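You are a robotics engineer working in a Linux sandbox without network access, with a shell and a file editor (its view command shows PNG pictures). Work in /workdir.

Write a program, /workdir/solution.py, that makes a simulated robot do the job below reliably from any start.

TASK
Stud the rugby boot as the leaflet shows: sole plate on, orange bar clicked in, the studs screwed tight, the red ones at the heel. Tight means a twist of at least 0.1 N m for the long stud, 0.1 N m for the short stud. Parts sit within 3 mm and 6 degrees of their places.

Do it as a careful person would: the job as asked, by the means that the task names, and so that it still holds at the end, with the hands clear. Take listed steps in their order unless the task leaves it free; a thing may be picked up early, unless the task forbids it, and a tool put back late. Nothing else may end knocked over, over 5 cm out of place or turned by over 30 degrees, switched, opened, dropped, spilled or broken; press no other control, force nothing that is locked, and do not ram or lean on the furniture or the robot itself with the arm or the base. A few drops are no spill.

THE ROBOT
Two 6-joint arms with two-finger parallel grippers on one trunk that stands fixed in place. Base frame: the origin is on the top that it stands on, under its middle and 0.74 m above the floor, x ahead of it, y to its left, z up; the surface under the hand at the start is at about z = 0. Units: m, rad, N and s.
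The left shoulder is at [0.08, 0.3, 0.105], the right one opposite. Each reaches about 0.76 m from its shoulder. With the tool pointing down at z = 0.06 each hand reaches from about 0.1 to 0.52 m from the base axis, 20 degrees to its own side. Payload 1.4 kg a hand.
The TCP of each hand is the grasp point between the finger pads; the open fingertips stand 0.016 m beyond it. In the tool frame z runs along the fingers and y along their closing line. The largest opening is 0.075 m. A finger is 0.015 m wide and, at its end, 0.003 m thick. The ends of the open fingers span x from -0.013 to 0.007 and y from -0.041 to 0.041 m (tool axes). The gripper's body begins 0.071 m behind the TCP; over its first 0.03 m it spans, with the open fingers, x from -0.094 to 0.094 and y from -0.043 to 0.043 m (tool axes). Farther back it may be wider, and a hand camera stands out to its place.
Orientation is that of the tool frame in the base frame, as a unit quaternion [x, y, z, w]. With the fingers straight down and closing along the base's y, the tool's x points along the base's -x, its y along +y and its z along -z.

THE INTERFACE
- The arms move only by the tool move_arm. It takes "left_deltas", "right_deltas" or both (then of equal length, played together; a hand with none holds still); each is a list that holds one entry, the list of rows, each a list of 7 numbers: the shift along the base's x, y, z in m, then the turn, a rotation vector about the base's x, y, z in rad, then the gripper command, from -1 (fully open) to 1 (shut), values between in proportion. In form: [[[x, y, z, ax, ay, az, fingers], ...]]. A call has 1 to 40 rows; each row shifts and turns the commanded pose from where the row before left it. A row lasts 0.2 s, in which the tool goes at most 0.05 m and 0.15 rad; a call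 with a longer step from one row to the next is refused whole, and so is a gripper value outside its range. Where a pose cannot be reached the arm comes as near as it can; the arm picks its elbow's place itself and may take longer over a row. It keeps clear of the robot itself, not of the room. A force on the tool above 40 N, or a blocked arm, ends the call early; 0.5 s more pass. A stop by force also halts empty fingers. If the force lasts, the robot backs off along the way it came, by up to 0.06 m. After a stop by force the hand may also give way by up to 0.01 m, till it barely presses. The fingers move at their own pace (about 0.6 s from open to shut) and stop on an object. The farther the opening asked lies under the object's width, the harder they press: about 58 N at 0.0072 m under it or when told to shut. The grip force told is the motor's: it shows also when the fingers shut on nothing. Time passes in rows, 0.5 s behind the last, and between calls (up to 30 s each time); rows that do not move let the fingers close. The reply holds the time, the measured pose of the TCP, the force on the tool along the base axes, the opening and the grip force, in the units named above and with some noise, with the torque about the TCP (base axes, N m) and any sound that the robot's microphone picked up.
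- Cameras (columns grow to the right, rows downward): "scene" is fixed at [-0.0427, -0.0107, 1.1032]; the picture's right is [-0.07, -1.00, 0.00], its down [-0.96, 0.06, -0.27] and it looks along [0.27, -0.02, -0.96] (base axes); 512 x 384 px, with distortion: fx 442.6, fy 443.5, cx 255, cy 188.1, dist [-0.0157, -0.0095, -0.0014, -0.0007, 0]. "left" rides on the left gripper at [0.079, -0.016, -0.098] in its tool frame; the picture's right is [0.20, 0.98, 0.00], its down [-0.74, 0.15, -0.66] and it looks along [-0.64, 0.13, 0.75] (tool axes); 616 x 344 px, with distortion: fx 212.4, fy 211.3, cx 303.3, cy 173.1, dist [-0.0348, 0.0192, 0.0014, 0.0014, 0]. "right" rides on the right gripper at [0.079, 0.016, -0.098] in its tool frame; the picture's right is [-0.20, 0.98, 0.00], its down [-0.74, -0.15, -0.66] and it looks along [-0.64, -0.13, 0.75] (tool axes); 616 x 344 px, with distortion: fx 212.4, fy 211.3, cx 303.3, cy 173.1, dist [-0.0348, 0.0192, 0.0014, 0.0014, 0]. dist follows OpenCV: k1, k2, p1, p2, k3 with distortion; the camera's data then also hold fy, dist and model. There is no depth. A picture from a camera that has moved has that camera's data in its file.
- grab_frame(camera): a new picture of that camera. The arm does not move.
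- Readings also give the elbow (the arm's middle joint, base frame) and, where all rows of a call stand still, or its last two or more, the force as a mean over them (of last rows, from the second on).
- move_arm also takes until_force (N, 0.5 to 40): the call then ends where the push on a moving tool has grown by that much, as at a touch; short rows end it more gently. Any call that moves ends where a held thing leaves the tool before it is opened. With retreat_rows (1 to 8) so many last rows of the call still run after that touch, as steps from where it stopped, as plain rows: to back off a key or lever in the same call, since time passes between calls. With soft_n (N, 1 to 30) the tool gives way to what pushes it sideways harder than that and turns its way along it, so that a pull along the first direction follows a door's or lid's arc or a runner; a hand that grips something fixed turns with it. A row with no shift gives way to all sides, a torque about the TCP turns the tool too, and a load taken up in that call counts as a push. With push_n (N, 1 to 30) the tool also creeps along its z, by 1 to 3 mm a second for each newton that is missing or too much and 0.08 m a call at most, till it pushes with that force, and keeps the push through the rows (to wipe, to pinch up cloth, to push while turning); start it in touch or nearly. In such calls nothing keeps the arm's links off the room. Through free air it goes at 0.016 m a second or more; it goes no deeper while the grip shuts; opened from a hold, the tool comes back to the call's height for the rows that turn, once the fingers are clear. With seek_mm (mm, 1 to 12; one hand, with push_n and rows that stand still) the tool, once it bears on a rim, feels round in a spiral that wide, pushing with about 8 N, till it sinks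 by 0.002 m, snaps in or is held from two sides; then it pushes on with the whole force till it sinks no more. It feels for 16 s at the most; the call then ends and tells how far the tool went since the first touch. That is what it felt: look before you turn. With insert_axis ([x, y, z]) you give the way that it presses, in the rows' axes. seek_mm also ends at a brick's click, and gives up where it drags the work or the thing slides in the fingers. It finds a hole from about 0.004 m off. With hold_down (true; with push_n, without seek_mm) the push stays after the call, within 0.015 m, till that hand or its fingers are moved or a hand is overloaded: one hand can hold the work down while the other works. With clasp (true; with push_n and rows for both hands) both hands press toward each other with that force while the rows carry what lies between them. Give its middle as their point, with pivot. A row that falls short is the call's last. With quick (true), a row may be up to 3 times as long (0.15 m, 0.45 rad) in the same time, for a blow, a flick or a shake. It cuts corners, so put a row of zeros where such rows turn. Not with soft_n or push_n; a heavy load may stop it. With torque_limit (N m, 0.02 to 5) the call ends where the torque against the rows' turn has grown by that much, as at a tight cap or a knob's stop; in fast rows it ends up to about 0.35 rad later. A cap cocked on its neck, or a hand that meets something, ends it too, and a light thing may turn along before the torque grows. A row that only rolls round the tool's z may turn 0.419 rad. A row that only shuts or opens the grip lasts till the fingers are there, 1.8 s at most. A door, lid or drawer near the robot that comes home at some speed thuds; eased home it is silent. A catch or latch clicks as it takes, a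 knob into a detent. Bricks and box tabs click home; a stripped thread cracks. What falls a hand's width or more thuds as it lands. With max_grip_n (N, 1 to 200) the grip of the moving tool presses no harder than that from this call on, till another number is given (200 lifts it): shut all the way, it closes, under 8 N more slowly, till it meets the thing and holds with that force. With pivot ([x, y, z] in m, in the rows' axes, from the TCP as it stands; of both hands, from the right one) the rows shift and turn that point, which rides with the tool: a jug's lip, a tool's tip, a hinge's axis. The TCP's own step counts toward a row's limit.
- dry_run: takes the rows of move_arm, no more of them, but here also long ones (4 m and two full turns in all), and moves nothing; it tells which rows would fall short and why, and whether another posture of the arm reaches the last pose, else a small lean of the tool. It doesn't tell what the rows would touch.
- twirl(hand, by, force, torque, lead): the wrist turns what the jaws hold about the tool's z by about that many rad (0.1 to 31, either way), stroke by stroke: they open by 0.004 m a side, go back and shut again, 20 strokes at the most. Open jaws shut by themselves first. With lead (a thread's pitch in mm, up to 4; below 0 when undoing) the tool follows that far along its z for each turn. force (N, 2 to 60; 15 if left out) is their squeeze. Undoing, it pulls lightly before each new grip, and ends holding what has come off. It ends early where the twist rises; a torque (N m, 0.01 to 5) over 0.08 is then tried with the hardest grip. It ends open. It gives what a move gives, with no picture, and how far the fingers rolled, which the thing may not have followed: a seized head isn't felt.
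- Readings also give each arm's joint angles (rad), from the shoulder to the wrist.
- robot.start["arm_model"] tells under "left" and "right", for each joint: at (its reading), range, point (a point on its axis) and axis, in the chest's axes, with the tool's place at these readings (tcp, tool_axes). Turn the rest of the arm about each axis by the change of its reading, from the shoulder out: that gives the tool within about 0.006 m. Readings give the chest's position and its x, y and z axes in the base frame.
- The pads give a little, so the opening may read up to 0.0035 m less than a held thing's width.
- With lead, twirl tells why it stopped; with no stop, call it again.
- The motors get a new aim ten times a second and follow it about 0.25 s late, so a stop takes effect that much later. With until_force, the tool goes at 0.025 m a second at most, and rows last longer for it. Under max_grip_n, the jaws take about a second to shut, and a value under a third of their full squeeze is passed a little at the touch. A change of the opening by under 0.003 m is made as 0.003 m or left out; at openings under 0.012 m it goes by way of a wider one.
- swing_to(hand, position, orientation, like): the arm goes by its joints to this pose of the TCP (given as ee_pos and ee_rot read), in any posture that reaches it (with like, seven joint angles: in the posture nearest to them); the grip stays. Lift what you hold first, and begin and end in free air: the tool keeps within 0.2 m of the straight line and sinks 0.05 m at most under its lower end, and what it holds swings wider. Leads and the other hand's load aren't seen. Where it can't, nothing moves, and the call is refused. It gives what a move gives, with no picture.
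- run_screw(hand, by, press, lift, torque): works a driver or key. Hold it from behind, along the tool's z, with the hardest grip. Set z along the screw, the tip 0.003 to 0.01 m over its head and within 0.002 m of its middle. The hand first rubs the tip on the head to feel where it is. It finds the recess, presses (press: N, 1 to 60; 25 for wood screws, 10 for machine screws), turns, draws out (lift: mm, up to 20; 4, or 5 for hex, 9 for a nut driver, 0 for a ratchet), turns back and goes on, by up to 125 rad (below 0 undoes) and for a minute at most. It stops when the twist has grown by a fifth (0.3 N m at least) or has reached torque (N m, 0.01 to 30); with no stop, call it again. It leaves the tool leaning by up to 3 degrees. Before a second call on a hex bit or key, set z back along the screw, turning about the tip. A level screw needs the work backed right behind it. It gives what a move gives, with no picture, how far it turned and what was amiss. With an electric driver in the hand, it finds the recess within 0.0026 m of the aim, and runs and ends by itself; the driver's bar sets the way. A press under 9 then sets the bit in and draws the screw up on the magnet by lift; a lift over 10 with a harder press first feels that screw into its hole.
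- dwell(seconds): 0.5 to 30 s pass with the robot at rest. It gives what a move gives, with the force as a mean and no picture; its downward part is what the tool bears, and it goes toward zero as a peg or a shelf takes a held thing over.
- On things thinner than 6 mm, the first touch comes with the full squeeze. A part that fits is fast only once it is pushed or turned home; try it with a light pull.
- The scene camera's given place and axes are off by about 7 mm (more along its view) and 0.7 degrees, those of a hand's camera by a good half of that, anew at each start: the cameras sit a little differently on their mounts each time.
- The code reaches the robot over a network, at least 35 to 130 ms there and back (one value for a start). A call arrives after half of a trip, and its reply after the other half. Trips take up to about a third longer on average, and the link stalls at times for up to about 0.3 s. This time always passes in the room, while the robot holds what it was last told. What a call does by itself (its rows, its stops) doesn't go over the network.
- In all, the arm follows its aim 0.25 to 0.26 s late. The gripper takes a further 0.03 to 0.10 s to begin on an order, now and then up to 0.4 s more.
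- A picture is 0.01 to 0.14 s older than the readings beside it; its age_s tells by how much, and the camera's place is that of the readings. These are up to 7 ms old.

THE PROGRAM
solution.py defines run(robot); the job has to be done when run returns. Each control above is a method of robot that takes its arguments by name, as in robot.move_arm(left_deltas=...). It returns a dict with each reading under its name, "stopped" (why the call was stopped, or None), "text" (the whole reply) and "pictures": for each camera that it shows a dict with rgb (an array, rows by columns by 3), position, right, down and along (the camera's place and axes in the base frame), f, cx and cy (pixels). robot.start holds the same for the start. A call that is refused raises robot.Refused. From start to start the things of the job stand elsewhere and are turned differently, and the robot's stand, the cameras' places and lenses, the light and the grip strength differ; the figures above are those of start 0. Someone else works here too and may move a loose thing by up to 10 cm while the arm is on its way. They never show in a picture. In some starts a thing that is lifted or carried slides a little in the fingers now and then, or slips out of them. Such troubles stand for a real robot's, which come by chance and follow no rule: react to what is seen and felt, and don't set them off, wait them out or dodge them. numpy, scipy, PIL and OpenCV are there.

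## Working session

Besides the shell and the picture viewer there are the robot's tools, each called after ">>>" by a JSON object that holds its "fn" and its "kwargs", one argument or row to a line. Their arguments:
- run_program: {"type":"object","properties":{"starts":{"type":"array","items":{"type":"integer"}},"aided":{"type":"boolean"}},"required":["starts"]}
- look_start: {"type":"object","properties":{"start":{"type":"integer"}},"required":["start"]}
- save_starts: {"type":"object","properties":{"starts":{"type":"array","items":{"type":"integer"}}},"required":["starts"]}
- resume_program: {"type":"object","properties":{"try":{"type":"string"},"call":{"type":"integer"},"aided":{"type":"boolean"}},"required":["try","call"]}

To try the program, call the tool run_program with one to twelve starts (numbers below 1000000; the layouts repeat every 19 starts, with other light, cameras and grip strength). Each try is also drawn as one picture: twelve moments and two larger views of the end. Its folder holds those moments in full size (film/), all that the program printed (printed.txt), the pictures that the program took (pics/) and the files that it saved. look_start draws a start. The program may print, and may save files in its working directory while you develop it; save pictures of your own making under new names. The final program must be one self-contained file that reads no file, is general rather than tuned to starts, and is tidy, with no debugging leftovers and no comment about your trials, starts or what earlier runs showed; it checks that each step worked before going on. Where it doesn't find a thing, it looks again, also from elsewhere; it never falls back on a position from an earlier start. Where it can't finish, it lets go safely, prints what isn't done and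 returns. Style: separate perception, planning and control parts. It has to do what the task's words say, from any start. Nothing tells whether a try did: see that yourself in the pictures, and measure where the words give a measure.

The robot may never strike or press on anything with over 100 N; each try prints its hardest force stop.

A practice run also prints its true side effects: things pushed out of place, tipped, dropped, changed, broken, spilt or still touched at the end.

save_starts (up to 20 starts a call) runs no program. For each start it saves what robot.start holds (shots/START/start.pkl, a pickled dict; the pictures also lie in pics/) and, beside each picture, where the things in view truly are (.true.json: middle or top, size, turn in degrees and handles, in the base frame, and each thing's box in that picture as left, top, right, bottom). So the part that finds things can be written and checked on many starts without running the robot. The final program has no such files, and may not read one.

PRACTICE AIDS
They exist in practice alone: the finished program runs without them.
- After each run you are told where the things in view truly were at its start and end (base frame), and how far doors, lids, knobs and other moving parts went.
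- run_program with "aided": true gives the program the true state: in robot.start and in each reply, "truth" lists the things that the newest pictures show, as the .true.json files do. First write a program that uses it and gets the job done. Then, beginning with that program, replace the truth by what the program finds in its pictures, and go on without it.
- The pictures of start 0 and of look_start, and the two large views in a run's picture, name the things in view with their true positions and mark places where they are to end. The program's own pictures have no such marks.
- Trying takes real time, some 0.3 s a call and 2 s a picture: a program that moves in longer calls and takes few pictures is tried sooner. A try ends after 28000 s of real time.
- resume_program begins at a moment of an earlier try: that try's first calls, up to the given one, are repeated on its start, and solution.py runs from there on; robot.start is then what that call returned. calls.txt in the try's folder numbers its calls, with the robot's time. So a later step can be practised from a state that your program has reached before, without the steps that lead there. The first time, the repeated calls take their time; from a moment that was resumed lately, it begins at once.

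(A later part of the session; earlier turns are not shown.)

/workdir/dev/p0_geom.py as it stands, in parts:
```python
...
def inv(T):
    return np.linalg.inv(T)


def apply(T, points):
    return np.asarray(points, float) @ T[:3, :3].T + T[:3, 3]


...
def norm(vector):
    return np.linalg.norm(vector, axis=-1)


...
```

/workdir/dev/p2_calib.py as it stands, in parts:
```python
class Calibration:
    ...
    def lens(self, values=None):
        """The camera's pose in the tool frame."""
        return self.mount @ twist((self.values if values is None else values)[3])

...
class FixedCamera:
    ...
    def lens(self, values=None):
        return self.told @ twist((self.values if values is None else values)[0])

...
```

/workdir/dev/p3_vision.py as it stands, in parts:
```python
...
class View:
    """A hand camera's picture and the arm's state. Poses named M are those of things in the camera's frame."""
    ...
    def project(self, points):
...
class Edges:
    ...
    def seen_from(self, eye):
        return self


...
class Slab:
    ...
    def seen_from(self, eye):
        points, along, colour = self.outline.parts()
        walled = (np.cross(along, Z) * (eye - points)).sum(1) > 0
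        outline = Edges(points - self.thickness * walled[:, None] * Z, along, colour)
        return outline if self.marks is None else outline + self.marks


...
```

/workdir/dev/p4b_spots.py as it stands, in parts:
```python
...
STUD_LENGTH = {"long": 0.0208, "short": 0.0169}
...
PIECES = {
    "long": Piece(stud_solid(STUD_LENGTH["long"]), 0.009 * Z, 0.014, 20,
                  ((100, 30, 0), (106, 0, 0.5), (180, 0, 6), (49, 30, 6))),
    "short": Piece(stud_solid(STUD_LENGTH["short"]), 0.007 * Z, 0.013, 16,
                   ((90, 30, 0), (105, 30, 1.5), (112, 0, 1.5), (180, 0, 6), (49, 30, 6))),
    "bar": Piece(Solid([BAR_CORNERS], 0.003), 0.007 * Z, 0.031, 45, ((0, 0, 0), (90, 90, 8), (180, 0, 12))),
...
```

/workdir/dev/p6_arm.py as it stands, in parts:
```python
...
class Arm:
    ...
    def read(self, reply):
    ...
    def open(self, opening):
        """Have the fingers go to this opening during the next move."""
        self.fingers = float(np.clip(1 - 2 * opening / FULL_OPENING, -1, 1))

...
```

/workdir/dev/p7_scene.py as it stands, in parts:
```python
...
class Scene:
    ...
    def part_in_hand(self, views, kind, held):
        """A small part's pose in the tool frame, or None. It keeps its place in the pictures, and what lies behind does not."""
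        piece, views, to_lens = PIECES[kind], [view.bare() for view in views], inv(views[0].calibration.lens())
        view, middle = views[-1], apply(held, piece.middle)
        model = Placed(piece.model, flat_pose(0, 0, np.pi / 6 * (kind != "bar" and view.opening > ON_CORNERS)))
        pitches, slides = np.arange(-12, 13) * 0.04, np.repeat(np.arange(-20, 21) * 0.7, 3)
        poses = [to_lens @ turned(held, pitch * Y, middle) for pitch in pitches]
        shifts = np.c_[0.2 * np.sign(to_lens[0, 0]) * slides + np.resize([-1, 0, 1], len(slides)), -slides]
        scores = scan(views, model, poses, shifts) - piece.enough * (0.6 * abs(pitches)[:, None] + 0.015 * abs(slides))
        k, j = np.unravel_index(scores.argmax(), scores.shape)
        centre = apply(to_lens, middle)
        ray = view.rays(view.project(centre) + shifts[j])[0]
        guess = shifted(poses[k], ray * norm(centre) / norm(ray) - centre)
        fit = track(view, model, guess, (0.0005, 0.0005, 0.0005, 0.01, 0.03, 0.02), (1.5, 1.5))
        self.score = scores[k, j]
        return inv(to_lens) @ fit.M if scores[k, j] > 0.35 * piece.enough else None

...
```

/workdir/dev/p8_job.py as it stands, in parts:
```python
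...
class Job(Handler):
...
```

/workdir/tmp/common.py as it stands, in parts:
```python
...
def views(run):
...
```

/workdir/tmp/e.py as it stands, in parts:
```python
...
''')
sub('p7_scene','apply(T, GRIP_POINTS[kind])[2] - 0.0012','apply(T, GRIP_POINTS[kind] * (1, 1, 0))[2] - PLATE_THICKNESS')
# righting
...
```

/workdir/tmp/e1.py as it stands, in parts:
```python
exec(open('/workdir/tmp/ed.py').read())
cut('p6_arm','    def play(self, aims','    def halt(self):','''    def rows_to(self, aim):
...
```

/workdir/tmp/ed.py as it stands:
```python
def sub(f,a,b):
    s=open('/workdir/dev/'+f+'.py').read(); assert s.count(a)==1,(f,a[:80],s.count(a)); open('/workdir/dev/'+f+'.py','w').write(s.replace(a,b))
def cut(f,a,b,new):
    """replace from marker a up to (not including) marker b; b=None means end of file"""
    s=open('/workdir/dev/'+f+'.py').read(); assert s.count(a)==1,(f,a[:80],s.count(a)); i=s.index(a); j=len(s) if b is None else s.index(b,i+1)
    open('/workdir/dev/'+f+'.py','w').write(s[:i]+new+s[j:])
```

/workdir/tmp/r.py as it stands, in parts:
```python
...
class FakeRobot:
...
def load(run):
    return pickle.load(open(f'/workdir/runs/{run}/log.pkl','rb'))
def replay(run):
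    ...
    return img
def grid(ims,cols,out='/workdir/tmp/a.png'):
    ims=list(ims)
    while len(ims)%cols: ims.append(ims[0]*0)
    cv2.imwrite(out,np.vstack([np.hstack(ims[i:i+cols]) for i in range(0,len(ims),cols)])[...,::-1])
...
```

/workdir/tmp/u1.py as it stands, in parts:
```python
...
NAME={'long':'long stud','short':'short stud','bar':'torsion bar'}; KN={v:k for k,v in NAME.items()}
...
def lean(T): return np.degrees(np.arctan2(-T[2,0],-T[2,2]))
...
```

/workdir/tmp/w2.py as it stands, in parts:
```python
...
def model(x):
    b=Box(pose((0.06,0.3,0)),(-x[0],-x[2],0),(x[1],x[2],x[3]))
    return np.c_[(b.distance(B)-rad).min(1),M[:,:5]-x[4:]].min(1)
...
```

View /workdir/runs/043_start88/film.png

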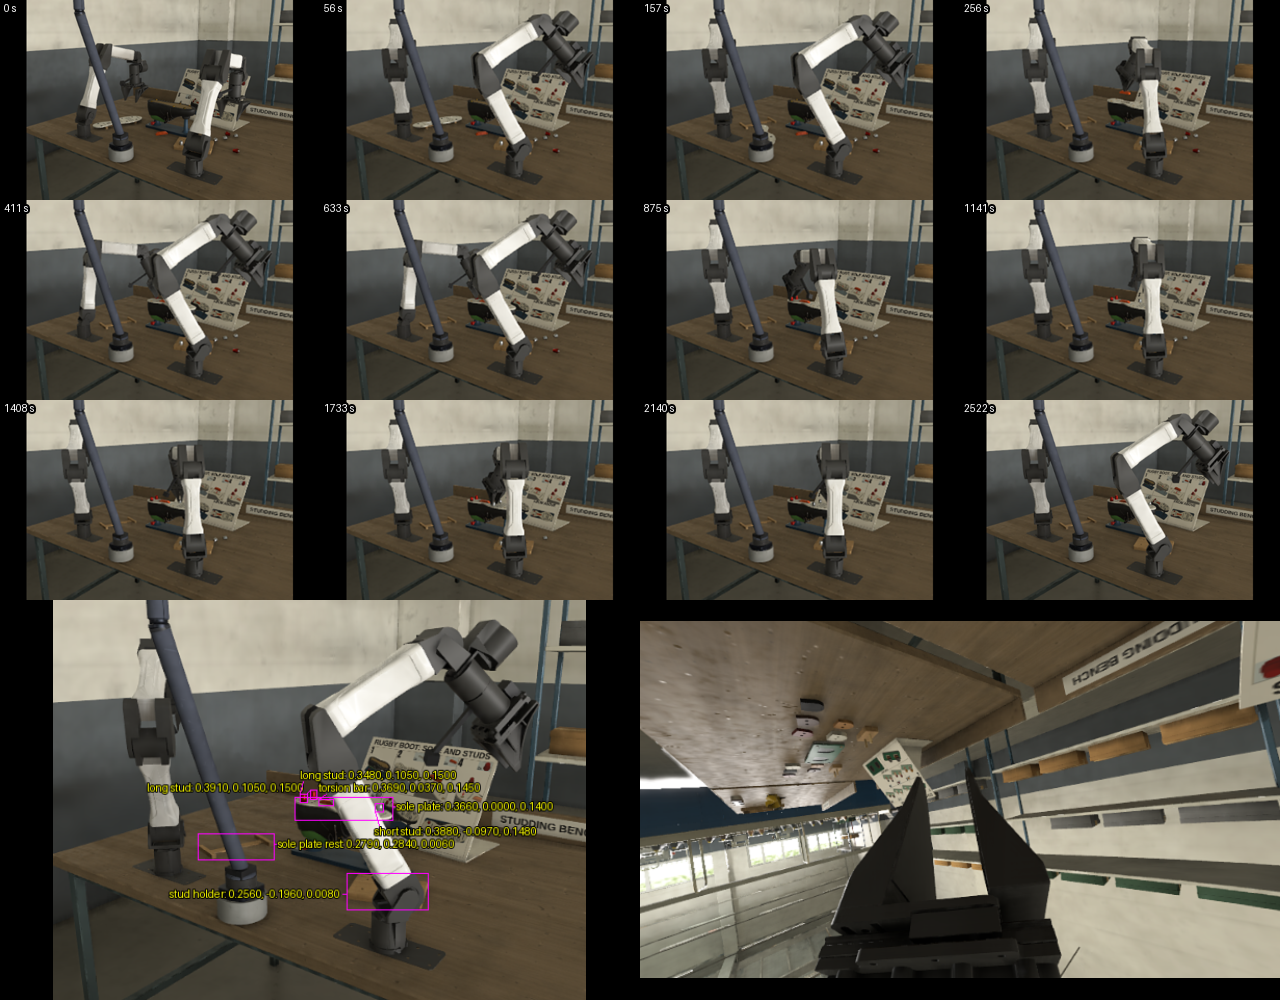

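```bash
cd /workdir && python tmp/n.py 043_start80 plan "at part" gripped "in hand" hover dipped tucked pressed trouble bar | awk '$1>130 && $1<420' | cut -c1-170; python tmp/n.py 043_start93 plan gripped "in hand" hover dipped tucked pressed trouble bar | awk '$1>130 && $1<400' | cut -c1-170
```

```text
192 plan: bar[162, 162, 7] y27 t0 s91 L m1.24 35>35  || [158, 162, 7] y27 t0
201 at part: bar[162, 163, 7] y26 t0 s48 0.9 [0.6,-1.4,0.6]  || [158, 162, 7] y27 t0
202 gripped: 12.7  || [159, 160, 7] y26 t0
211 in hand: bar T[1.0, 0.7, -0.7][-11.3, 0.0, 0.1] 23.9  || [367, 37, 169] y-90 t2
216 hover: 0.6 [-5.0,-2.1,8.9] [115.5,-172.0,16.5]  || [369, 34, 160] y-88 t7
218 dipped: [-4.3,-2.0,5.2] [108.5,-165.1,19.0]  || [369, 34, 156] y-88 t7
219 tucked: [-2.0,11.0,-1.1] [82.5,-175.1,21.5]  || [357, 37, 150] y-88 t5
221 tucked: [-1.1,8.9,-0.7] [-27.9,-172.0,9.1]  || [359, 38, 150] y-89 t2
222 tucked: [8.0,3.0,-0.7] [-4.5,-158.6,8.1]  || [365, 46, 150] y-89 t1
225 tucked: [7.9,-0.7,4.9] [16.9,19.5,7.6]  || [368, 45, 150] y-89 t11
235 pressed: 31.0 False [3.7,0.0,-36.6,-3.6,-76.4,8.5] [-0.2,5.0,-11.6]  || [368, 46, 148] y-89 t6
241 in hand: bar T[3.3, -0.9, 4.2][-4.0, 0.1, -0.4] 19.9  || [366, 38, 174] y-89 t7
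244 hover: 0.2 [-4.8,-1.5,10.1] [119.1,-176.0,18.7]  || [370, 36, 157] y-88 t6
245 dipped: [-4.8,-2.3,3.4] [105.2,-163.9,20.2]  || [370, 35, 150] y-88 t5
247 tucked: [-4.8,0.5,1.4] [113.9,-180.2,12.1]  || [368, 36, 149] y-88 t6
249 tucked: [-5.0,0.6,1.3] [-1.8,-183.4,3.7]  || [368, 36, 148] y-89 t3
250 tucked: [-1.5,-1.0,0.1] [9.0,-179.7,-8.9]  || [369, 38, 147] y-90 t3
252 tucked: [-0.6,-1.7,6.2] [24.3,-5.0,-5.1]  || [369, 37, 149] y-90 t7
264 pressed: 34.0 False [4.8,0.0,-8.1,-31.0,-66.5,10.3] [-0.0,3.3,-10.8]  || [369, 39, 147] y-90 t5
270 in hand: bar T[0.7, -0.0, -0.1][-4.4, 0.0, -0.5] 29.9  || [367, 37, 174] y-90 t11
274 hover: 0.6 [-5.2,-1.2,9.4] [114.0,-177.3,5.1]  || [369, 35, 157] y-88 t5
276 dipped: [-5.4,-1.9,2.4] [99.5,-164.7,6.2]  || [369, 35, 150] y-88 t5
277 tucked: [-5.2,0.0,1.8] [120.4,-184.6,16.6]  || [368, 36, 150] y-88 t6
279 tucked: [-3.9,0.6,-0.7] [-2.7,-186.0,3.8]  || [368, 37, 147] y-89 t2
280 tucked: [-1.1,-1.0,0.9] [9.4,-180.4,-9.3]  || [368, 38, 148] y-90 t2
283 tucked: [0.7,-2.1,6.3] [14.7,-10.0,-3.6]  || [369, 39, 149] y-89 t8
294 pressed: 34.0 False [6.7,0.0,-21.2,-21.2,-54.2,16.9] [-0.3,2.4,-10.7]  || [369, 40, 147] y-90 t5
300 in hand: bar T[0.1, -0.1, -0.4][-2.8, -0.0, -0.1] 30.4  || [368, 36, 174] y-90 t15
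304 hover: 0.4 [-4.6,-1.7,11.0] [125.4,-188.0,28.1]  || [371, 36, 159] y-87 t7
305 dipped: [-5.4,-4.0,3.6] [115.6,-175.8,30.6]  || [372, 35, 152] y-87 t6
307 tucked: [-5.3,0.7,1.0] [108.8,-187.7,22.4]  || [369, 35, 150] y-88 t6
308 tucked: [-4.9,0.8,0.0] [-7.0,-189.2,1.3]  || [368, 36, 149] y-89 t3
310 tucked: [-1.1,-1.5,-0.6] [2.6,-181.6,-13.1]  || [369, 38, 147] y-90 t2
312 tucked: [1.1,-1.7,5.3] [23.2,-7.9,-8.4]  || [369, 39, 149] y-90 t8
323 pressed: 34.0 False [2.4,0.0,-4.8,-27.3,-26.7,13.5] [-1.1,1.7,-10.9]  || [369, 40, 147] y-90 t5
326 trouble: the orange bar has not clicked in  || [391, 19, 174] y-90 t5
351 plan: bar[162, 166, 7] y27 t0 s91 L m1.33 35>35  || [159, 166, 7] y27 t0
360 at part: bar[164, 166, 7] y25 t0 s49 0.1 [0.2,0.9,-1.2]  || [159, 166, 7] y27 t0
361 gripped: 12.7  || [159, 166, 7] y26 t0
370 in hand: bar T[0.3, -0.4, -0.0][-0.4, 0.0, -0.6] 27.0  || [368, 36, 171] y-90 t2
373 hover: 0.5 [-4.7,-1.9,9.9] [120.2,-179.4,-3.2]  || [370, 36, 160] y-90 t12
375 dipped: [-4.8,-2.5,5.5] [109.7,-172.5,-1.1]  || [370, 35, 156] y-90 t11
376 tucked: [-3.9,0.5,-0.8] [122.2,-170.6,14.6]  || [368, 36, 150] y-89 t11
378 tucked: [-3.0,0.8,-0.7] [5.9,-180.7,1.6]  || [368, 37, 150] y-89 t10
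379 tucked: [-0.4,-0.5,-0.5] [15.9,-178.1,-14.3]  || [368, 39, 150] y-90 t10
382 tucked: [0.4,-1.0,0.9] [18.1,5.2,-1.4]  || [369, 37, 146] y-89 t1
386 pressed: 13.0 True [4.1,0.0,-4.9,3.8,-16.0,3.0] [0.8,1.9,-3.7]  || [369, 37, 145] y-89 t0
390 bar done:  || [369, 37, 145] y-89 t0
399 plan: long[414, -412, 8] y53 t100 s49 R m0.59 -25>75  || [410, -414, 9] y54 t100
412 at part: long[413, -413, 8] y54 t100 s57 0.8 [0.1,0.2,-0.3]  || [410, -414, 9] y54 t100
413 gripped: 18.2  || [409, -413, 9] y53 t100
163 gripped: 13.7  || [301, 301, 3] y10 t0
171 in hand: plate T[2.7, 0.6, -0.3][0.1, -0.6, 0.4] 0.7  || [318, 50, 191] y-89 t0
180 hover: 0.7 [-0.3,-0.2,-0.0]  || [315, 50, 149] y-90 t1
189 plan: bar[79, 124, 7] y-89 t0 s105 L m0.45 -15>-15 ST [140, 89]  || [76, 125, 7] y-89 t0
203 gripped: 13.2  || [76, 127, 7] y-74 t1
217 plan: bar[141, 92, 7] y-105 t0 s72 L m1.42 30>30  || [138, 93, 7] y-104 t0
227 gripped: 12.7  || [139, 93, 7] y-104 t0
234 in hand: bar T[1.5, 0.1, 0.1][-11.6, -0.1, -0.2] 30.5  || [320, 86, 170] y-90 t1
237 hover: 0.4 [-4.7,-1.9,9.0] [119.3,-176.5,-0.3]  || [320, 83, 159] y-89 t7
238 dipped: [-5.3,-3.1,2.3] [102.0,-164.1,2.4]  || [321, 82, 151] y-89 t6
240 tucked: [-2.8,3.8,0.9] [106.3,-178.8,24.5]  || [315, 85, 151] y-88 t6
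242 tucked: [-3.4,6.9,0.7] [-29.0,-184.6,10.6]  || [312, 84, 150] y-89 t2
243 tucked: [2.7,3.5,0.2] [-2.1,-179.4,0.4]  || [315, 89, 150] y-90 t1
245 tucked: [3.3,2.1,10.0] [9.1,-3.0,0.5]  || [316, 88, 155] y-90 t10
256 pressed: 31.0 False [0.2,0.0,-29.2,-36.8,-42.1,3.9] [-2.1,4.5,-12.0]  || [316, 90, 150] y-89 t1
262 in hand: bar T[4.2, -0.4, 3.5][-11.9, 0.0, -0.2] 23.8  || [319, 85, 173] y-90 t12
266 hover: 0.2 [-4.4,-1.5,11.2] [115.9,-175.6,25.5]  || [320, 85, 157] y-87 t6
267 dipped: [-4.8,-2.2,4.8] [100.3,-161.7,26.5]  || [321, 85, 151] y-87 t5
269 tucked: [-6.6,3.5,3.1] [108.6,-196.7,23.1]  || [316, 84, 150] y-87 t5
270 tucked: [-7.0,6.3,3.0] [-16.5,-197.9,7.2]  || [313, 83, 150] y-89 t2
272 tucked: [-0.2,1.9,3.0] [-2.3,-187.1,-2.8]  || [316, 89, 150] y-90 t1
274 tucked: [-0.2,1.5,11.9] [10.6,-21.9,-7.2]  || [316, 88, 155] y-90 t10
286 pressed: 34.0 False [-8.8,0.0,-33.5,-5.1,36.8,0.2] [-2.7,0.4,-11.7]  || [316, 89, 150] y-90 t2
293 in hand: bar T[0.8, 0.1, -0.3][-9.2, -0.1, 0.3] 31.2  || [317, 85, 174] y-90 t23
300 hover: 0.9 [-4.9,-1.9,11.7] [102.7,-163.5,15.8]  || [320, 85, 159] y-88 t5
302 dipped: [-5.5,-2.5,4.0] [83.9,-144.6,16.6]  || [321, 84, 151] y-88 t4
303 tucked: [-5.5,0.6,1.7] [122.3,-189.3,14.9]  || [318, 85, 150] y-88 t6
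305 tucked: [-6.2,2.3,-0.6] [-8.5,-197.7,8.3]  || [318, 83, 149] y-89 t3
306 tucked: [-0.8,-1.1,-0.8] [5.0,-178.3,-1.0]  || [319, 88, 147] y-90 t3
306 trouble: the arm does not reach there  || [319, 88, 147] y-90 t3
333 plan: bar[137, 92, 7] y76 t0 s102 L m1.42 30>30  || [134, 93, 7] y-103 t0
346 gripped: 12.7  || [133, 93, 7] y-103 t0
352 in hand: bar T[-1.7, -0.0, 0.2][13.4, -0.2, -0.6] 31.4  || [318, 88, 171] y-90 t1
357 hover: 0.4 [-4.3,-1.6,9.8] [-106.8,185.5,26.6]  || [320, 84, 160] y-87 t6
358 dipped: [-4.5,-1.9,6.5] [-98.7,180.0,27.0]  || [320, 84, 156] y-87 t6
359 tucked: [-3.4,5.8,1.4] [-94.2,177.1,22.3]  || [313, 85, 152] y-87 t5
361 tucked: [-4.2,7.7,1.4] [25.7,186.4,9.8]  || [312, 84, 151] y-89 t3
363 tucked: [3.9,1.5,1.6] [0.5,166.6,4.7]  || [317, 91, 151] y-89 t3
365 tucked: [3.9,1.3,10.6] [-16.8,5.6,3.0]  || [317, 90, 156] y-89 t12
377 pressed: 34.0 False [-1.2,0.0,-41.1,-27.7,-42.1,0.2] [-2.0,4.5,-12.6]  || [317, 92, 150] y-89 t1
383 in hand: bar T[-3.6, 0.4, 3.2][10.2, -0.1, 0.1] 27.9  || [317, 85, 176] y-90 t14
386 hover: 0.4 [-4.2,-1.7,9.8] [-116.3,177.3,25.8]  || [320, 85, 157] y-87 t6
388 dipped: [-4.6,-2.5,3.5] [-100.4,163.0,27.0]  || [321, 85, 150] y-87 t5
389 tucked: [-5.8,0.7,2.0] [-106.8,186.3,21.3]  || [319, 85, 150] y-88 t6
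391 tucked: [-5.6,1.4,1.4] [1.1,195.5,5.0]  || [318, 84, 149] y-89 t2
392 tucked: [0.1,-0.2,1.5] [-1.8,180.1,-8.2]  || [319, 88, 149] y-90 t2
395 tucked: [0.1,-0.9,6.8] [-14.1,13.3,-6.2]  || [319, 88, 149] y-90 t8
```

```bash
cd /workdir && cat dev/p4b_spots.py | sed -n 1,131p; cat tmp/u3.py; grep -n "^def \|^class \|    def " dev/p3_vision.py
```

```text
# A stud's frame has its origin on the seat, z toward the tip of the cone and x through a corner of the hex.
HEX_FLATS, HEX_HEIGHT, SHANK, PITCH = 0.017, 0.008, 0.007, 0.0008
ON_CORNERS = 0.0172          # the fingers' opening reads more than this on a stud's corners, less on its flats
STUD_LENGTH = {"long": 0.0208, "short": 0.0169}
BAR_CORNERS = MM * np.array([(s * x, y, z) for s in (-1, 1) for y in (-7, 7) for x, z in ((30, 0), (30, 7), (18, 14))])


def ring(radius, z, count):
    return np.array([radius * direction(angle) + z * Z for angle in np.arange(count) * 2 * np.pi / count])


def stud_solid(length):
    corner = HEX_FLATS / np.sqrt(3)
    pieces = [(corner, 0, corner, HEX_HEIGHT, 6), (0.0076, HEX_HEIGHT - MM, 0.0061, length, 20),
              (0.0023, MM, 0.0023, -SHANK, 10)]
    return Solid([np.vstack([ring(r0, z0, n), ring(r1, z1, n)]) for r0, z0, r1, z1, n in pieces], 0.0015)


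@dataclass
class Piece:
    """A kind of small part: its shape, its middle and size, the edge length (mm) that makes a sighting, and
    the ways it can lie: tilt about y, roll about z, and how much (mm of edge) speaks against that way."""
    model: Solid
    middle: np.ndarray
    radius: float
    enough: float
    attitudes: tuple

    def lying(self, tilt, roll):
        """Its pose when it lies so with its middle over the origin."""
        R = rot(np.radians(tilt) * Y) @ rot(np.radians(roll) * Z)
        return pose((*-(R @ self.middle)[:2], -(self.model.corners @ R[2]).min()), R)


PIECES = {
    "long": Piece(stud_solid(STUD_LENGTH["long"]), 0.009 * Z, 0.014, 20,
                  ((100, 30, 0), (106, 0, 0.5), (180, 0, 6), (49, 30, 6))),
    "short": Piece(stud_solid(STUD_LENGTH["short"]), 0.007 * Z, 0.013, 16,
                   ((90, 30, 0), (105, 30, 1.5), (112, 0, 1.5), (180, 0, 6), (49, 30, 6))),
    "bar": Piece(Solid([BAR_CORNERS], 0.003), 0.007 * Z, 0.031, 45, ((0, 0, 0), (90, 90, 8), (180, 0, 12))),
}


@dataclass
class Part:
    """A thing to pick up: its pose, the height of what it rests on, and its scores for each way of lying."""
    kind: str
    T: np.ndarray
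    ground: float
    score: float = 0.0
    evidence: np.ndarray = 0.0

    @property
    def middle(self):
        return apply(self.T, PIECES[self.kind].middle if self.kind in PIECES else (0, 0, 0))

    @property
    def tilt(self):
        return np.arccos(np.clip(self.T[2, 2], -1, 1))

    @property
    def on_end(self):
        return abs(self.T[2, 2]) > 0.95

    @property
    def upset(self):
        """Whether it lies so that no grip can seat it."""
        return self.T[2, 2] < (-0.95 if self.kind in STUD_LENGTH else 0.5)


def pixel_shifts(view, point, reach):
    """A grid of shifts in the picture that covers so many metres round a point."""
    count = reach * view.focal[0] / norm(point - view.camera[:3, 3])
    steps = np.arange(-np.ceil(count), count + 1, max(1, count // 10))
    return np.stack(np.meshgrid(steps, steps), axis=-1).reshape(-1, 2)


def locate(view, kind, point, ground, rests, reach, evidence=0.0):
    """The part near a point, in the likeliest of these rest poses; `evidence` is from an earlier look."""
    piece, to_camera, eye = PIECES[kind], inv(view.camera), view.camera[:3, 3]
    shifts, yaws = pixel_shifts(view, point, reach), np.radians(np.arange(0, 360, 6))
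    poses = [to_camera @ flat_pose(*point[:2], yaw, ground) for yaw in yaws]
    scores = np.array([scan([view], Placed(piece.model, rest), poses, shifts) - doubt for rest, doubt in rests])
    evidence = evidence + scores.max(2)
    i, k = np.unravel_index(evidence.argmax(), evidence.shape)
    rest = rests[i][0]
    middle = np.r_[point[:2], ground + apply(rest, piece.middle)[2]]
    ray = view.camera[:3, :3] @ view.rays(view.pixels(middle) + shifts[scores[i, k].argmax()])[0]
    place = flat_pose(*(eye + ray * (middle[2] - eye[2]) / ray[2])[:2], yaws[k], ground)
    fit = track(view, Placed(piece.model, rest), to_camera @ place, (0.002, 0.002, 0.0003, 0.01, 0.01, 0.08), (2, 1.5, 1.5))
    return Part(kind, view.camera @ fit.M @ rest, ground, scores[i, k].max(), evidence)


def ramp(value, low, high):
    return np.clip((value - low) / (high - low), 0, 1)


def tints(rgb, seen):
    """How red, how grey and how orange each cell of a plan view is against the table round it."""
    r, g, b = np.moveaxis(np.log(rgb + 6), -1, 0)
    shades = np.dstack([r - g, g - b, g / 2])
    shades -= np.median(shades[seen], axis=0)
    coded = np.clip(128 + 150 * shades * seen[..., None], 0, 255).astype(np.uint8)
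    ruddy, yellow, bright = np.moveaxis(shades - (cv2.medianBlur(coded, 25) - 128.0) / 150, -1, 0)
    strong, orange = ramp(ruddy, 0.25, 0.5), ramp(yellow - 0.15 * ruddy, 0, 0.12)
    return np.dstack([strong * (1 - orange), 0.6 * ramp(-ruddy - yellow, 0.04, 0.25) * ramp(bright, -0.2, 0), strong * orange])


def plan_grid(area, cell=0.0025):
    return np.stack(np.meshgrid(*(np.arange(low, high, cell) for low, high in area), [0.0], indexing="ij"), axis=-1)[:, :, 0]


def find_spots(views, points):
    """For each kind of small part, the points of a plan grid where its colour shows and how clearly, the clearest first."""
    colours, sight = np.zeros(points.shape), np.zeros(points.shape[:2])
    for view in views:
        pixels, way = view.pixels(points), view.camera[:3, 3] - points
        sharpness = np.minimum((view.focal[0] * 0.0025 * way[..., 2] / norm(way) ** 2) ** 2, 4)
        seen = view.sees(pixels) & (sharpness > 0.2)
        if seen.sum() > 500:
            colours += (seen * sharpness)[..., None] * tints(view.sample(view.rgb, pixels), seen)
            sight += seen * sharpness
    red, grey, orange = np.moveaxis(colours / (sight[..., None] + 0.3), -1, 0)
    spots = {}
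    for kind, colour, rivals, size in (("long", red, orange, 2), ("short", grey, 0.15 * (sight < 0.13), 2), ("bar", orange, 0, 4)):
        near = cv2.GaussianBlur(colour, (0, 0), size)
        clear = near - 2 * cv2.GaussianBlur(colour + rivals, (0, 0), 4 * size)
        peaks = np.argwhere((near == cv2.dilate(near, np.ones((4 * size + 1,) * 2))) & (clear > 0.07))
        spots[kind] = sorted(((points[i, j], clear[i, j]) for i, j in peaks), key=lambda spot: -spot[1])
    return spots
exec(open('/workdir/tmp/u1.py').read().split("if __name__")[0])
def state(run,clock):
    L=load(run); job=Job(FakeRobot(L[0][1])); arms={a.hand:a for a in job.arms}; sc=job.scene; first=None
    for k,e in L[1:]:
        if e['clock']>clock+0.5: break
        if k=='view' and e['hand']: arms[e['hand']].calibration.values=e['values']
        if k=='play': a=arms[e['hand']]; a.q,a.opening=e['q'],e['opening']
        if k=='note':
            first=first or e
            for n,T in e['things'].items(): sc.things[n]=Thing(n,T,[1e-4]*6)
    sc.fixtures['rest']=[Box(first['things']['plate'],*e) for e in PLATE_REST]; sc.fixtures['board']=[Box(sc.frame('boot'),*BACKBOARD)]
    return job
def names(job): return [k for k,v in job.scene.furniture().items() if k!='plate' for b in v]+['balls']
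if __name__=='__main__':
  job=state('039_start21',91); pl=job.planner; P=Part('plate',job.scene.frame('plate'),0.012); N=names(job)
  print('leaflet',job.scene.frame('leaflet'))
  tools,ops,awk=takes(P,False)
  for arm in job.arms:
    obs=pl.obstacles(arm,P,True); res=[]
    for T,op in zip(tools,ops):
        q=arm.motors(np.array([T,shifted(T,0.04*Z)])); sl=arm.chain.slack(q).min()
        if sl<-0.1: continue
        sh=arm.shape(op,()); g=sh.gaps(q,obs); r=g/sh.margins; i,k=np.unravel_index(r.argmin(),r.shape); b=sh.balls(q)[i,k]; d=[o.distance(b[None])[0] for o in obs]
        print(arm.hand,T[:3,3],'yaw %.0f lean %.0f op %.0f slack %.2f gap %.1f ball %d/%d'%(np.degrees(yaw_of(T)),lean(T),op*1000,sl,g[i,k]*1000,k,len(sh.tool)),N[np.argmin(d)],q[0].round(2))
16:class View:
19:    def __init__(self, picture, calibration=None, q=None, lag=None, opening=None):
27:    def bare(self):
33:    def project(self, points):
44:    def camera(self):
47:    def pixels(self, points):
51:    def rays(self, pixels):
56:    def sample(self, image, pixels):
61:    def sees(self, pixels):
64:    def silhouette(self, corners, grow=0):
74:    def without(self, bodies, grow=1):
82:    def hide_balls(self, centres, radii):
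90:    def past_hand(self, grow=2):
96:class Edges:
99:    def __init__(self, points, along, colour):
102:    def __add__(self, other):
105:    def __getitem__(self, which):
108:    def parts(self):
111:    def moved(self, T):
114:    def seen_from(self, eye):
118:def line_edges(corners, spacing, colour=(0, 0, 0), closed=False):
130:def hole_edges(centres, radius, colour, count=10):
136:class Slab:
139:    def __init__(self, outline, thickness, marks):
142:    def seen_from(self, eye):
149:class Solid:
152:    def __init__(self, pieces, spacing):
166:    def seen_from(self, eye):
179:class Placed:
182:    def __init__(self, model, T):
185:    def seen_from(self, eye):
189:def edge_pixels(view, edges, M):
197:def match_edges(view, edges, M, reach, faint=2.0):
216:class Fit:
224:    def share(self):
228:def track(view, model, M, spread, reaches=(6, 3, 2, 1.5), noise=0.5):
249:def grain(view):
258:def scan(views, model, poses, shifts):
269:def search(views, kind, count):
```

```bash
cd /workdir && sed -n 1,95p dev/p3_vision.py | sed -n 14,95p; sed -n 186,268p dev/p3_vision.py; head -30 tmp/u1.py
```

```text
class View:
    """A hand camera's picture and the arm's state. Poses named M are those of things in the camera's frame."""

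    def __init__(self, picture, calibration=None, q=None, lag=None, opening=None):
        self.calibration, self.q, self.lag, self.opening = calibration, q, lag, opening
        self.rgb = cv2.GaussianBlur(np.asarray(picture["rgb"], np.float32), (0, 0), 0.6)
        self.focal = np.array([picture["f"], picture.get("fy", picture["f"])])
        self.centre = np.array([picture["cx"], picture["cy"]])
        self.dist = np.array(picture.get("dist", [0] * 5), float)
        self.open = self.bare().open

    def bare(self):
        """The same view with nothing marked as unseen."""
        view = copy.copy(self)
        view.open = np.pad(np.ones_like(self.rgb[2:-2, 2:-2, 0]), 2)
        return view

    def project(self, points):
        depth = np.maximum(points[..., 2], 1e-3)
        x, y = np.clip(points[..., 0] / depth, -3, 3), np.clip(points[..., 1] / depth, -3, 3)
        k1, k2, p1, p2, k3 = self.dist
        r2 = np.minimum(x * x + y * y, 3.5)
        gain = 1 + r2 * (k1 + r2 * (k2 + r2 * k3))
        bent = np.stack([x * gain + 2 * p1 * x * y + p2 * (r2 + 2 * x * x),
                         y * gain + 2 * p2 * x * y + p1 * (r2 + 2 * y * y)], axis=-1)
        return np.where(points[..., 2:] > 0.005, bent * self.focal + self.centre, -999.0)

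    @property
    def camera(self):
        return self.calibration.camera(self.q, self.lag)

    def pixels(self, points):
        """Where points of the base frame lie in the picture."""
        return self.project(apply(inv(self.camera), points))

    def rays(self, pixels):
        K = np.array([[self.focal[0], 0, self.centre[0]], [0, self.focal[1], self.centre[1]], [0, 0, 1]])
        flat = cv2.undistortPoints(np.reshape(pixels, (-1, 1, 2)).astype(float), K, self.dist)[:, 0]
        return np.c_[flat, np.ones(len(flat))]

    def sample(self, image, pixels):
        grid = np.asarray(pixels, np.float32).reshape(len(pixels), -1, 2)
        values = cv2.remap(image, grid, None, cv2.INTER_LINEAR)
        return values.reshape(pixels.shape[:-1] + image.shape[2:])

    def sees(self, pixels):
        return self.sample(self.open, pixels) > 0.99

    def silhouette(self, corners, grow=0):
        """The picture's pixels that a convex body with these corners (camera frame) covers."""
        mask = np.zeros(self.open.shape, np.uint8)
        corners = corners[corners[:, 2] > 0.01]
        if len(corners) >= 3:
            share = np.linspace(0, 1, 5)[:, None, None, None]
            points = (share * corners[:, None] + (1 - share) * corners).reshape(-1, 3)
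            cv2.fillConvexPoly(mask, cv2.convexHull(np.round(self.project(points)).astype(np.int32)), 1)
        return cv2.dilate(mask, np.ones((2 * grow + 1,) * 2, np.uint8)) > 0

    def without(self, bodies, grow=1):
        """The same view with what these convex bodies hide marked as unseen."""
        view = copy.copy(self)
        view.open = self.open.copy()
        for corners in bodies:
            view.open[self.silhouette(corners, grow)] = 0
        return view

    def hide_balls(self, centres, radii):
        rows, columns = self.open.shape
        coarse = np.stack(np.meshgrid(np.arange(1.5, columns, 4), np.arange(1.5, rows, 4)), axis=-1)
        rays, centres = self.rays(coarse), apply(inv(self.camera), centres)
        along = rays @ centres.T / norm(rays)[:, None]
        free = ((along < 0) | (norm(centres) ** 2 - along ** 2 > np.square(radii))).all(1).reshape(coarse.shape[:2])
        self.open *= cv2.resize(free.astype(np.float32), (columns, rows), interpolation=cv2.INTER_NEAREST)

    def past_hand(self, grow=2):
        finger = FINGER_HULL + (0, self.opening / 2, 0)
        to_lens = inv(self.calibration.lens())
        return self.without([apply(to_lens, body) for body in (finger, finger * (1, -1, 1), BODY_HULL)], grow)


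        return self.model.seen_from(apply(inv(self.T), eye)).moved(self.T)


def edge_pixels(view, edges, M):
    """Where edges lie in the picture, the unit vectors across them toward their right, and their lengths."""
    points = apply(M, edges.points)
    pixels = view.project(points)
    step = 100 * (view.project(points + 0.01 * edges.along @ M[:3, :3].T) - pixels)
    return pixels, step[:, ::-1] * (-1, 1) / (norm(step)[:, None] + 1e-12), norm(step)


def match_edges(view, edges, M, reach, faint=2.0):
    """For each edge point in sight, the shift (px) across the edge to the likeliest step in the picture."""
    pixels, across, _ = edge_pixels(view, edges, M)
    offsets = np.arange(-reach - 1, reach + 1.01, 0.5)
    ladder = pixels[:, None] + offsets[:, None] * across[:, None]
    profile, seen = view.sample(view.rgb, ladder), view.sees(ladder)
    slope = profile[:, :-2] - profile[:, 2:]
    strength = norm(slope) * (np.einsum("nmc,nc->nm", slope, edges.colour) >= 0)
    before, peak, after = strength[:, :-2], strength[:, 1:-1], strength[:, 2:]
    offsets = offsets[2:-2]
    merit = np.sqrt(peak) * np.exp(-0.5 * (offsets / (0.8 * reach)) ** 2)
    merit *= (peak >= before) & (peak > after) & (peak > faint) & seen[:, :-4] & seen[:, 4:]
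    best = np.arange(len(pixels)), merit.argmax(1)
    bend = np.minimum(before[best] - 2 * peak[best] + after[best], -1e-6)
    shift = offsets[best[1]] + 0.25 * (before[best] - after[best]) / bend
    return pixels, across, shift, np.where(merit[best] > 0, peak[best], 0), seen[:, len(offsets) // 2 + 2]


@dataclass
class Fit:
    """A thing's pose in a camera's frame, the covariance of its twist, and how much of it matched."""
    M: np.ndarray
    cover: np.ndarray
    matched: int
    seen: int

    @property
    def share(self):
        return self.matched / max(self.seen, 1)


def track(view, model, M, spread, reaches=(6, 3, 2, 1.5), noise=0.5):
    """Fit a model's edges to the picture, from a pose M whose twist is known within `spread`."""
    start, prior = M, np.diag(1 / np.square(spread))
    for reach in reaches:
        edges = model.seen_from(inv(M)[:3, 3])
        pixels, across, shift, strength, seen = match_edges(view, edges, M, reach)
        aim = pixels + shift[:, None] * across
        for _ in range(3):
            points = apply(M, edges.points)
            depth = np.maximum(points[:, 2:], 0.005)
            gain = across * view.focal / depth
            gain = np.c_[gain, -(gain * points[:, :2]).sum(1, keepdims=True) / depth] @ M[:3, :3]
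            J = np.c_[gain, np.cross(edges.points, gain)]
            miss = ((aim - view.project(points)) * across).sum(1)
            weight = strength / (strength + 4) / (1 + (miss / (0.4 * reach)) ** 2) ** 2 / noise ** 2
            cover = np.linalg.inv(J.T @ (weight[:, None] * J) + prior)
            M = M @ twist(cover @ (J.T @ (weight * miss) - prior @ untwist(inv(start) @ M)))
    matched = int(((strength > 0) & (abs(miss) < 0.7)).sum())
    return Fit(M, cover, matched, int(seen.sum()))


def grain(view):
    """For each pixel, the doubled direction of its gradient, as long as the gradient is clear, and a toll."""
    gx, gy = (cv2.Sobel(np.log(view.rgb + 8), cv2.CV_32F, *order, scale=1 / 8) for order in ((1, 0), (0, 1)))
    xx, xy, yy = (gx * gx).sum(2), (gx * gy).sum(2), (gy * gy).sum(2)
    steep = np.sqrt(xx + yy + 1e-9)
    steep *= steep + 0.15
    return np.dstack([(xx - yy) / steep, 2 * xy / steep, np.full_like(xy, -0.1)]) * view.open[..., None]


def scan(views, model, poses, shifts):
    """How many mm of a model's edges show in all of a camera's pictures, for each pose M and each shift in pixels."""
    view, grains, scores = views[0], [grain(view) for view in views], []
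    for M in poses:
        pixels, across, length = edge_pixels(view, model.seen_from(inv(M)[:3, 3]), M)
        wanted = np.c_[across[:, 0] ** 2 - across[:, 1] ** 2, 2 * across.prod(1), np.ones(len(across))]
        shown = [np.einsum("spk,pk->sp", view.sample(image, shifts[:, None] + pixels), wanted) for image in grains]
        scores.append(np.min(shown, axis=0) @ length * M[2, 3] / view.focal[0] / MM)
    return np.array(scores)


exec(open('/workdir/tmp/r.py').read())
NAME={'long':'long stud','short':'short stud','bar':'torsion bar'}; KN={v:k for k,v in NAME.items()}
def world(n):
    f=[f for f in sorted(glob.glob('/workdir/tmp/sv_*.pkl')) if int(f.split('start')[1][:-4])%19==n][-1]
    d=pickle.load(open(f,'rb')); st=pickle.load(open(f'/workdir/shots/{n}/start.pkl','rb')); job=Job(FakeRobot(st)); sc=job.scene
    h=[t for t in d['truth'] if t['name']=='stud holder'][0]; off=(np.array(h['centre'])-d['things0']['holder'][:3,3])*(1,1,0)
    for k,T in d['things0'].items(): sc.things[k]=Thing(k,shifted(T,off),[1]*6)
    sc.fixtures['rest']=[Box(sc.frame('plate'),*e) for e in PLATE_REST]; sc.fixtures['board']=[Box(sc.frame('boot'),*BACKBOARD)]
    for a in job.arms: a.q=a.rest
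    parts=[]
    for t in d['truth']:
        k=KN.get(t['name'])
        if not k: continue
        c=np.array(t['centre']); yaw=np.radians(66 if n==5 and t['tilt']==104 else t['yaw'])
        if any(norm((p.middle-c)[:2])<0.012 for p in parts): continue
        if k=='bar': P=Part(k,flat_pose(*c[:2],yaw),0)
        elif t['tilt']<10: P=Part(k,flat_pose(*c[:2],yaw,0.015),0.015)
        else: P=Part(k,flat_pose(*c[:2],yaw)@PIECES[k].lying(t['tilt'],30),0)
        parts.append(P)
    return job,sorted(parts,key=lambda p:['bar','long','short'].index(p.kind))
def lean(T): return np.degrees(np.arctan2(-T[2,0],-T[2,2]))
def explain(pl,m,P):
    out=f"{P.kind} {(P.middle[:2]*1000).round()} yawoff {np.degrees(wrap(heading(np.cross(m.take[:3,1],Z))-heading(P.T[:,0 if P.kind in GRIP_POINTS else 2]))):.0f} roll {m.take[2,1]:.2f}"
    for T in (m.take,m.leave):
        q=m.arm.motors(np.array([T,shifted(T,0.04*Z)])); sh=m.arm.shape(m.opening,()); obs=pl.obstacles(m.arm,P,True); sl=m.arm.chain.slack(q).min()
        out+=f' | slack {sl:.2f}'
        if sl>-0.5:
            g=sh.gaps(q,obs); r=(g/sh.margins); i,k=np.unravel_index(r.argmin(),r.shape); b=sh.balls(q)[i,k]; d=[o.distance(b[None])[0]-sh.radii[k] for o in obs]
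            out+=f' gap {g[i,k]*1000:.1f} ball {k}'+(str(sh.tool[k,:3].round(3)) if k<len(sh.tool) else '')+(f' obs {np.argmin(d)}/{len(d)}' if min(d)<g[i,k]+1e-6 else ' self/table')
    return out
```

```bash
cd /workdir && cat tmp/r.py | head -40; cat > tmp/bh.py <<'E'
exec(open('/workdir/tmp/u1.py').read().split("if __name__")[0])
import os
def cases(kinds=('bar',)):
    f='/workdir/tmp/inhand.pkl'
    if not os.path.exists(f):
        out=[]
        for d in sorted(glob.glob('/workdir/runs/039*')+glob.glob('/workdir/runs/041*')+glob.glob('/workdir/runs/043*')):
            L=pickle.load(open(d+'/log.pkl','rb')); views=[]; first=False
            for k,e in L[1:]:
                if k=='view' and e['hand']: views.append(e)
                if k=='note' and e['tag']=='gripped': first=True
                if k=='note' and e['tag']=='in hand' and e['a'][0]!='plate':
                    t=min([t for t in e['truth'] if t['name']==NAME[e['a'][0]]],key=lambda t:np.linalg.norm(np.array(t['centre'])-e['a'][3][:3,3]),default=None)
                    out.append(dict(run=d[-11:],start=L[0][1],clock=e['clock'],kind=e['a'][0],held=e['a'][1],seen=e['a'][2],tool=e['a'][3],views=[{k:v for k,v in x.items() if k!='truth'} for x in views[-2:]],truth=t,first=first)); first=False
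        pickle.dump(out,open(f,'wb'))
    return [c for c in pickle.load(open(f,'rb')) if c['kind'] in kinds]
def views_of(c):
    job=Job(FakeRobot(c['start'])); arm={a.hand:a for a in job.arms}[c['views'][0]['hand']]; arm.calibration.values=c['views'][-1]['values']
    return job,[View({**e['pic'],'rgb':cv2.imdecode(e['pic']['rgb'],1)},arm.calibration,e['q'],e['lag'],e['opening']) for e in c['views']]
def draw(v,model,held,im,col,s,o):
    M=inv(v.calibration.lens())@held; px=v.project(apply(M,model.seen_from(inv(M)[:3,3]).points))
    for p in (px-o+0.5)*s-0.5: cv2.circle(im,(int(p[0]),int(p[1])),1,col,-1)
if __name__=='__main__':
    ims=[]
    for c in cases():
        D=inv(c['held'])@c['seen']; p=np.degrees(np.arcsin(D[0,2]))
        if c['first']: print(c['run'][-2:],f"l{lean(c['tool']):.0f} p{p:.0f} t{c['truth']['tilt']}",end='; ')
        if c['first'] and abs(p)>6:
            job,vs=views_of(c); v=vs[-1]; s=2; o=np.array([223,100]); im=cv2.resize(v.rgb[100:260,223:383],None,fx=s,fy=s,interpolation=cv2.INTER_CUBIC).clip(0,255).astype(np.uint8)
            draw(v,PIECES['bar'].model,c['held'],im,(0,255,0),s,o); draw(v,PIECES['bar'].model,c['seen'],im,(0,128,255),s,o); cv2.putText(im,f"{c['run'][-2:]} p{p:.0f} t{c['truth']['tilt']}",(2,12),0,0.5,(255,255,0),1); ims.append(im)
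    ims=ims[:8]
    while len(ims)%4: ims.append(ims[0]*0)
    cv2.imwrite('/workdir/tmp/a.png',np.vstack([np.hstack(ims[i:i+4]) for i in range(0,len(ims),4)])[...,::-1])
E
python tmp/bh.py
```

```text
# replay helpers: exec after building solution.py parts
import pickle,glob,sys,time,os
for f in open('/workdir/parts.txt').read().split(): exec(open('/workdir/'+f).read())
np.set_printoptions(precision=4, suppress=True, linewidth=170)
class FakeRobot:
    def __init__(s,start): s.start=start; s.pic=None
    def grab_frame(s,camera): return {'pictures':{camera:s.pic}}
def load(run):
    return pickle.load(open(f'/workdir/runs/{run}/log.pkl','rb'))
def replay(run):
    """yields (job, arm, entry) with arm state set for each view"""
    L=load(run)
    if 'pictures' not in L[0][1]: L[0][1]['pictures']=pickle.load(open('/workdir/shots/%d/start.pkl'%int(run.split('start')[1]),'rb'))['pictures']
    robot=FakeRobot(L[0][1]); job=Job(robot); arms={a.hand:a for a in job.arms}
    for kind,e in L[1:]:
        if kind=='play': arms[e['hand']].q=e['q']; arms[e['hand']].opening=e['opening']
        if kind=='view':
            a=arms.get(e['hand'])
            if a: a.q,a.lag,a.opening=e['q'],e['lag'],e['opening']
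            p=dict(e['pic']); p['rgb']=cv2.imdecode(p['rgb'],1); robot.pic=p
            yield job,a,e
def show(view,s=1):
    img=np.clip(255*(np.maximum(view.rgb,0)/255)**0.75,0,255).astype(np.uint8)
    return cv2.resize(img,None,fx=s,fy=s,interpolation=cv2.INTER_CUBIC)
def draw(view,model,M,img=None,s=2,col=(0,255,0)):
    if img is None: img=show(view,s)
    e=model.seen_from(inv(M)[:3,3]); p,a,_=edge_pixels(view,e,M)
    for u in p:
        if u[0]>0: cv2.circle(img,tuple(int(x) for x in ((u+0.5)*s-0.5)*16),12,col,-1,cv2.LINE_AA,4)
    return img
def grid(ims,cols,out='/workdir/tmp/a.png'):
    ims=list(ims)
    while len(ims)%cols: ims.append(ims[0]*0)
    cv2.imwrite(out,np.vstack([np.hstack(ims[i:i+cols]) for i in range(0,len(ims),cols)])[...,::-1])
def crop(img,c,r,size=200):
    s=size/(2*r); M=np.array([[s,0,size/2-s*c[0]],[0,s,size/2-s*c[1]]])
    return cv2.warpAffine(img,M,(size,size),flags=cv2.INTER_CUBIC)
def text(img,t,y=12,col=(255,255,0)): cv2.putText(img,t,(2,y),0,0.4,col,1,cv2.LINE_AA); return img
class DV(View):
    def __init__(s,d,early=False):
20 l40 p-1 t1; 23 l34 p-0 t1; 24 l29 p-1 t1; 26 l40 p0 t0; 27 l45 p0 t1; 31 l35 p0 t1; 35 l29 p-1 t2; 36 l30 p-2 t0; 37 l35 p-0 t0; 38 l39 p1 t0; 48 l35 p-9 t2; 60 l35 p1 t1; 63 l40 p-1 t0; 64 l40 p0 t1; 66 l50 p-1 t1; 67 l35 p1 t1; 68 l40 p-14 t1; 69 l34 p1 t2; 70 l35 p-0 t1; 71 l30 p-1 t1; 72 l39 p22 t1; 74 l35 p-1 t1; 76 l29 p-2 t2; 77 l40 p0 t0; 78 l29 p-0 t1; 80 l34 p-11 t2; 80 l34 p-0 t2; 81 l30 p-0 t1; 82 l39 p-0 t2; 83 l40 p0 t1; 84 l29 p1 t1; 88 l34 p0 t1; 92 l30 p3 t1; 93 l30 p-12 t1; 93 l30 p13 t1; 94 l34 p-1 t2; 
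```

View /workdir/tmp/a.png

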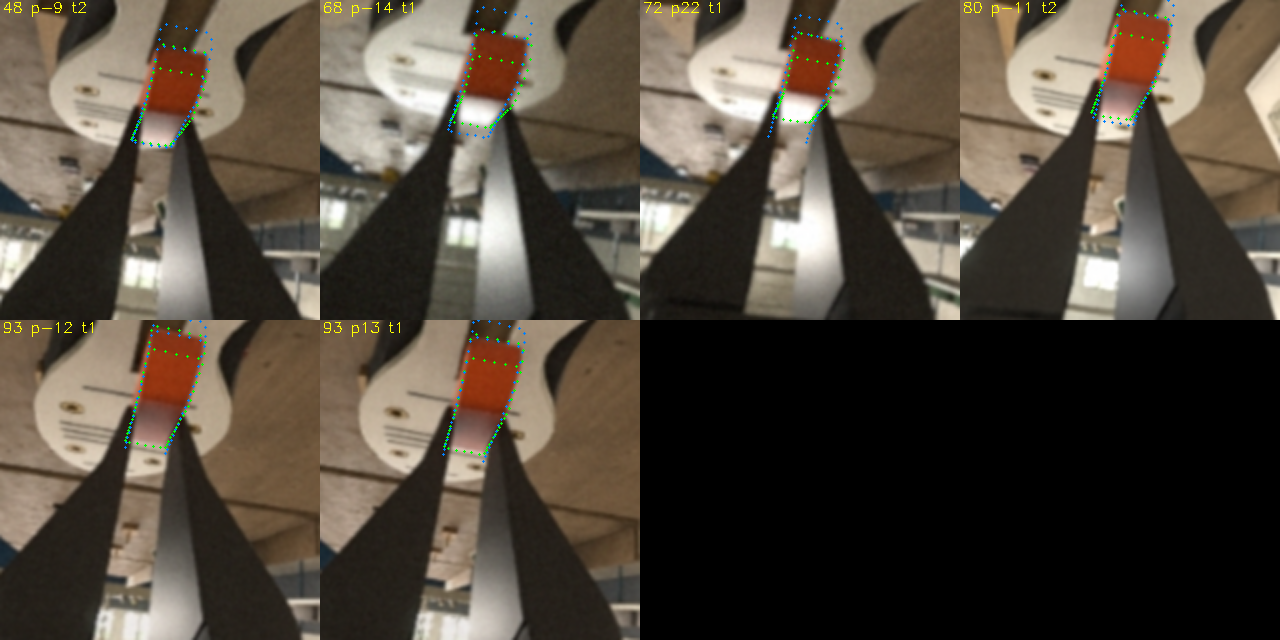

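```bash
cd /workdir && python - <<'E'
exec(open('/workdir/tmp/ed.py').read())
sub('p7_scene','''        pitches, slides = np.arange(-12, 13) * 0.04, np.repeat(np.arange(-20, 21) * 0.7, 3)
''','''        pitches, slides = np.arange(-12, 13) * (0.04 if kind in STUD_LENGTH else 0.004), np.repeat(np.arange(-20, 21) * 0.7, 3)
''')
E
cat > tmp/bh2.py <<'E'
exec(open('/workdir/tmp/bh.py').read().split("if __name__=='__main__':\n    ims")[0])
from collections import Counter
cs=cases(); print(Counter(c['run'][-2:] for c in cs).most_common(10))
for c in cs:
    if not c['first']: continue
    job,vs=views_of(c); s=job.scene.part_in_hand(vs,'bar',c['held'])
    if s is None: print(c['run'][-2:],'None %.0f'%job.scene.score,end='; '); continue
    D=inv(c['held'])@s; print(c['run'][-2:],f"s{job.scene.score:.0f} p{np.degrees(np.arcsin(D[0,2])):.0f}",(D[:3,3]*1000).round(1).tolist(),end='; ')
E
python tmp/bh2.py
```

```text
[('93', 7), ('80', 5), ('72', 4), ('48', 3), ('64', 2), ('68', 2), ('20', 1), ('23', 1), ('24', 1), ('26', 1)]
20 s33 p-1 [0.2, -0.4, 0.3]; 23 s39 p-0 [0.1, 0.0, -0.4]; 24 s34 p-1 [0.3, -0.8, 0.3]; 26 s27 p0 [0.1, -0.6, -0.6]; 27 s40 p0 [0.2, 0.7, -0.1]; 31 s32 p0 [-0.3, 0.5, -0.7]; 35 s30 p-1 [0.5, -0.5, -1.6]; 36 s27 p-4 [1.4, 0.2, 1.9]; 37 s40 p-0 [-0.4, -0.6, 0.7]; 38 s24 p1 [0.1, 0.6, 0.0]; 48 s19 p-0 [0.2, -1.0, 0.5]; 60 s30 p-1 [-0.1, 0.6, -0.0]; 63 s20 p-1 [-0.2, 0.6, -0.0]; 64 s37 p0 [0.2, -0.5, -0.0]; 66 s24 p-1 [0.0, 0.8, -1.2]; 67 s27 p1 [0.5, -0.9, 0.2]; 68 None 16; 69 s25 p-1 [-0.1, -0.6, -0.3]; 70 s32 p0 [0.3, -0.6, -0.0]; 71 s33 p-0 [0.5, -0.2, -1.1]; 72 s18 p0 [-0.2, 0.7, -0.3]; 74 s33 p-1 [0.1, -0.7, -0.9]; 76 s31 p-1 [-0.0, 0.7, -0.4]; 77 s28 p-1 [0.0, 0.6, -0.1]; 78 s32 p0 [0.6, 0.6, 0.4]; 80 s22 p0 [0.2, -0.2, -0.4]; 80 s29 p-1 [0.4, -0.4, 0.0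]; 81 s38 p-0 [-0.2, 0.4, -0.4]; 82 s22 p-1 [-0.1, 0.4, -0.1]; 83 s36 p0 [0.3, -0.1, 0.3]; 84 s29 p1 [0.0, -0.5, -0.0]; 88 s27 p-0 [0.5, 0.5, 0.1]; 92 s34 p-1 [0.2, -0.0, -0.5]; 93 s29 p-1 [0.4, -0.8, 0.4]; 93 s26 p-1 [0.1, 0.9, 0.5]; 94 s30 p-1 [0.3, -0.5, -1.2]; 
```

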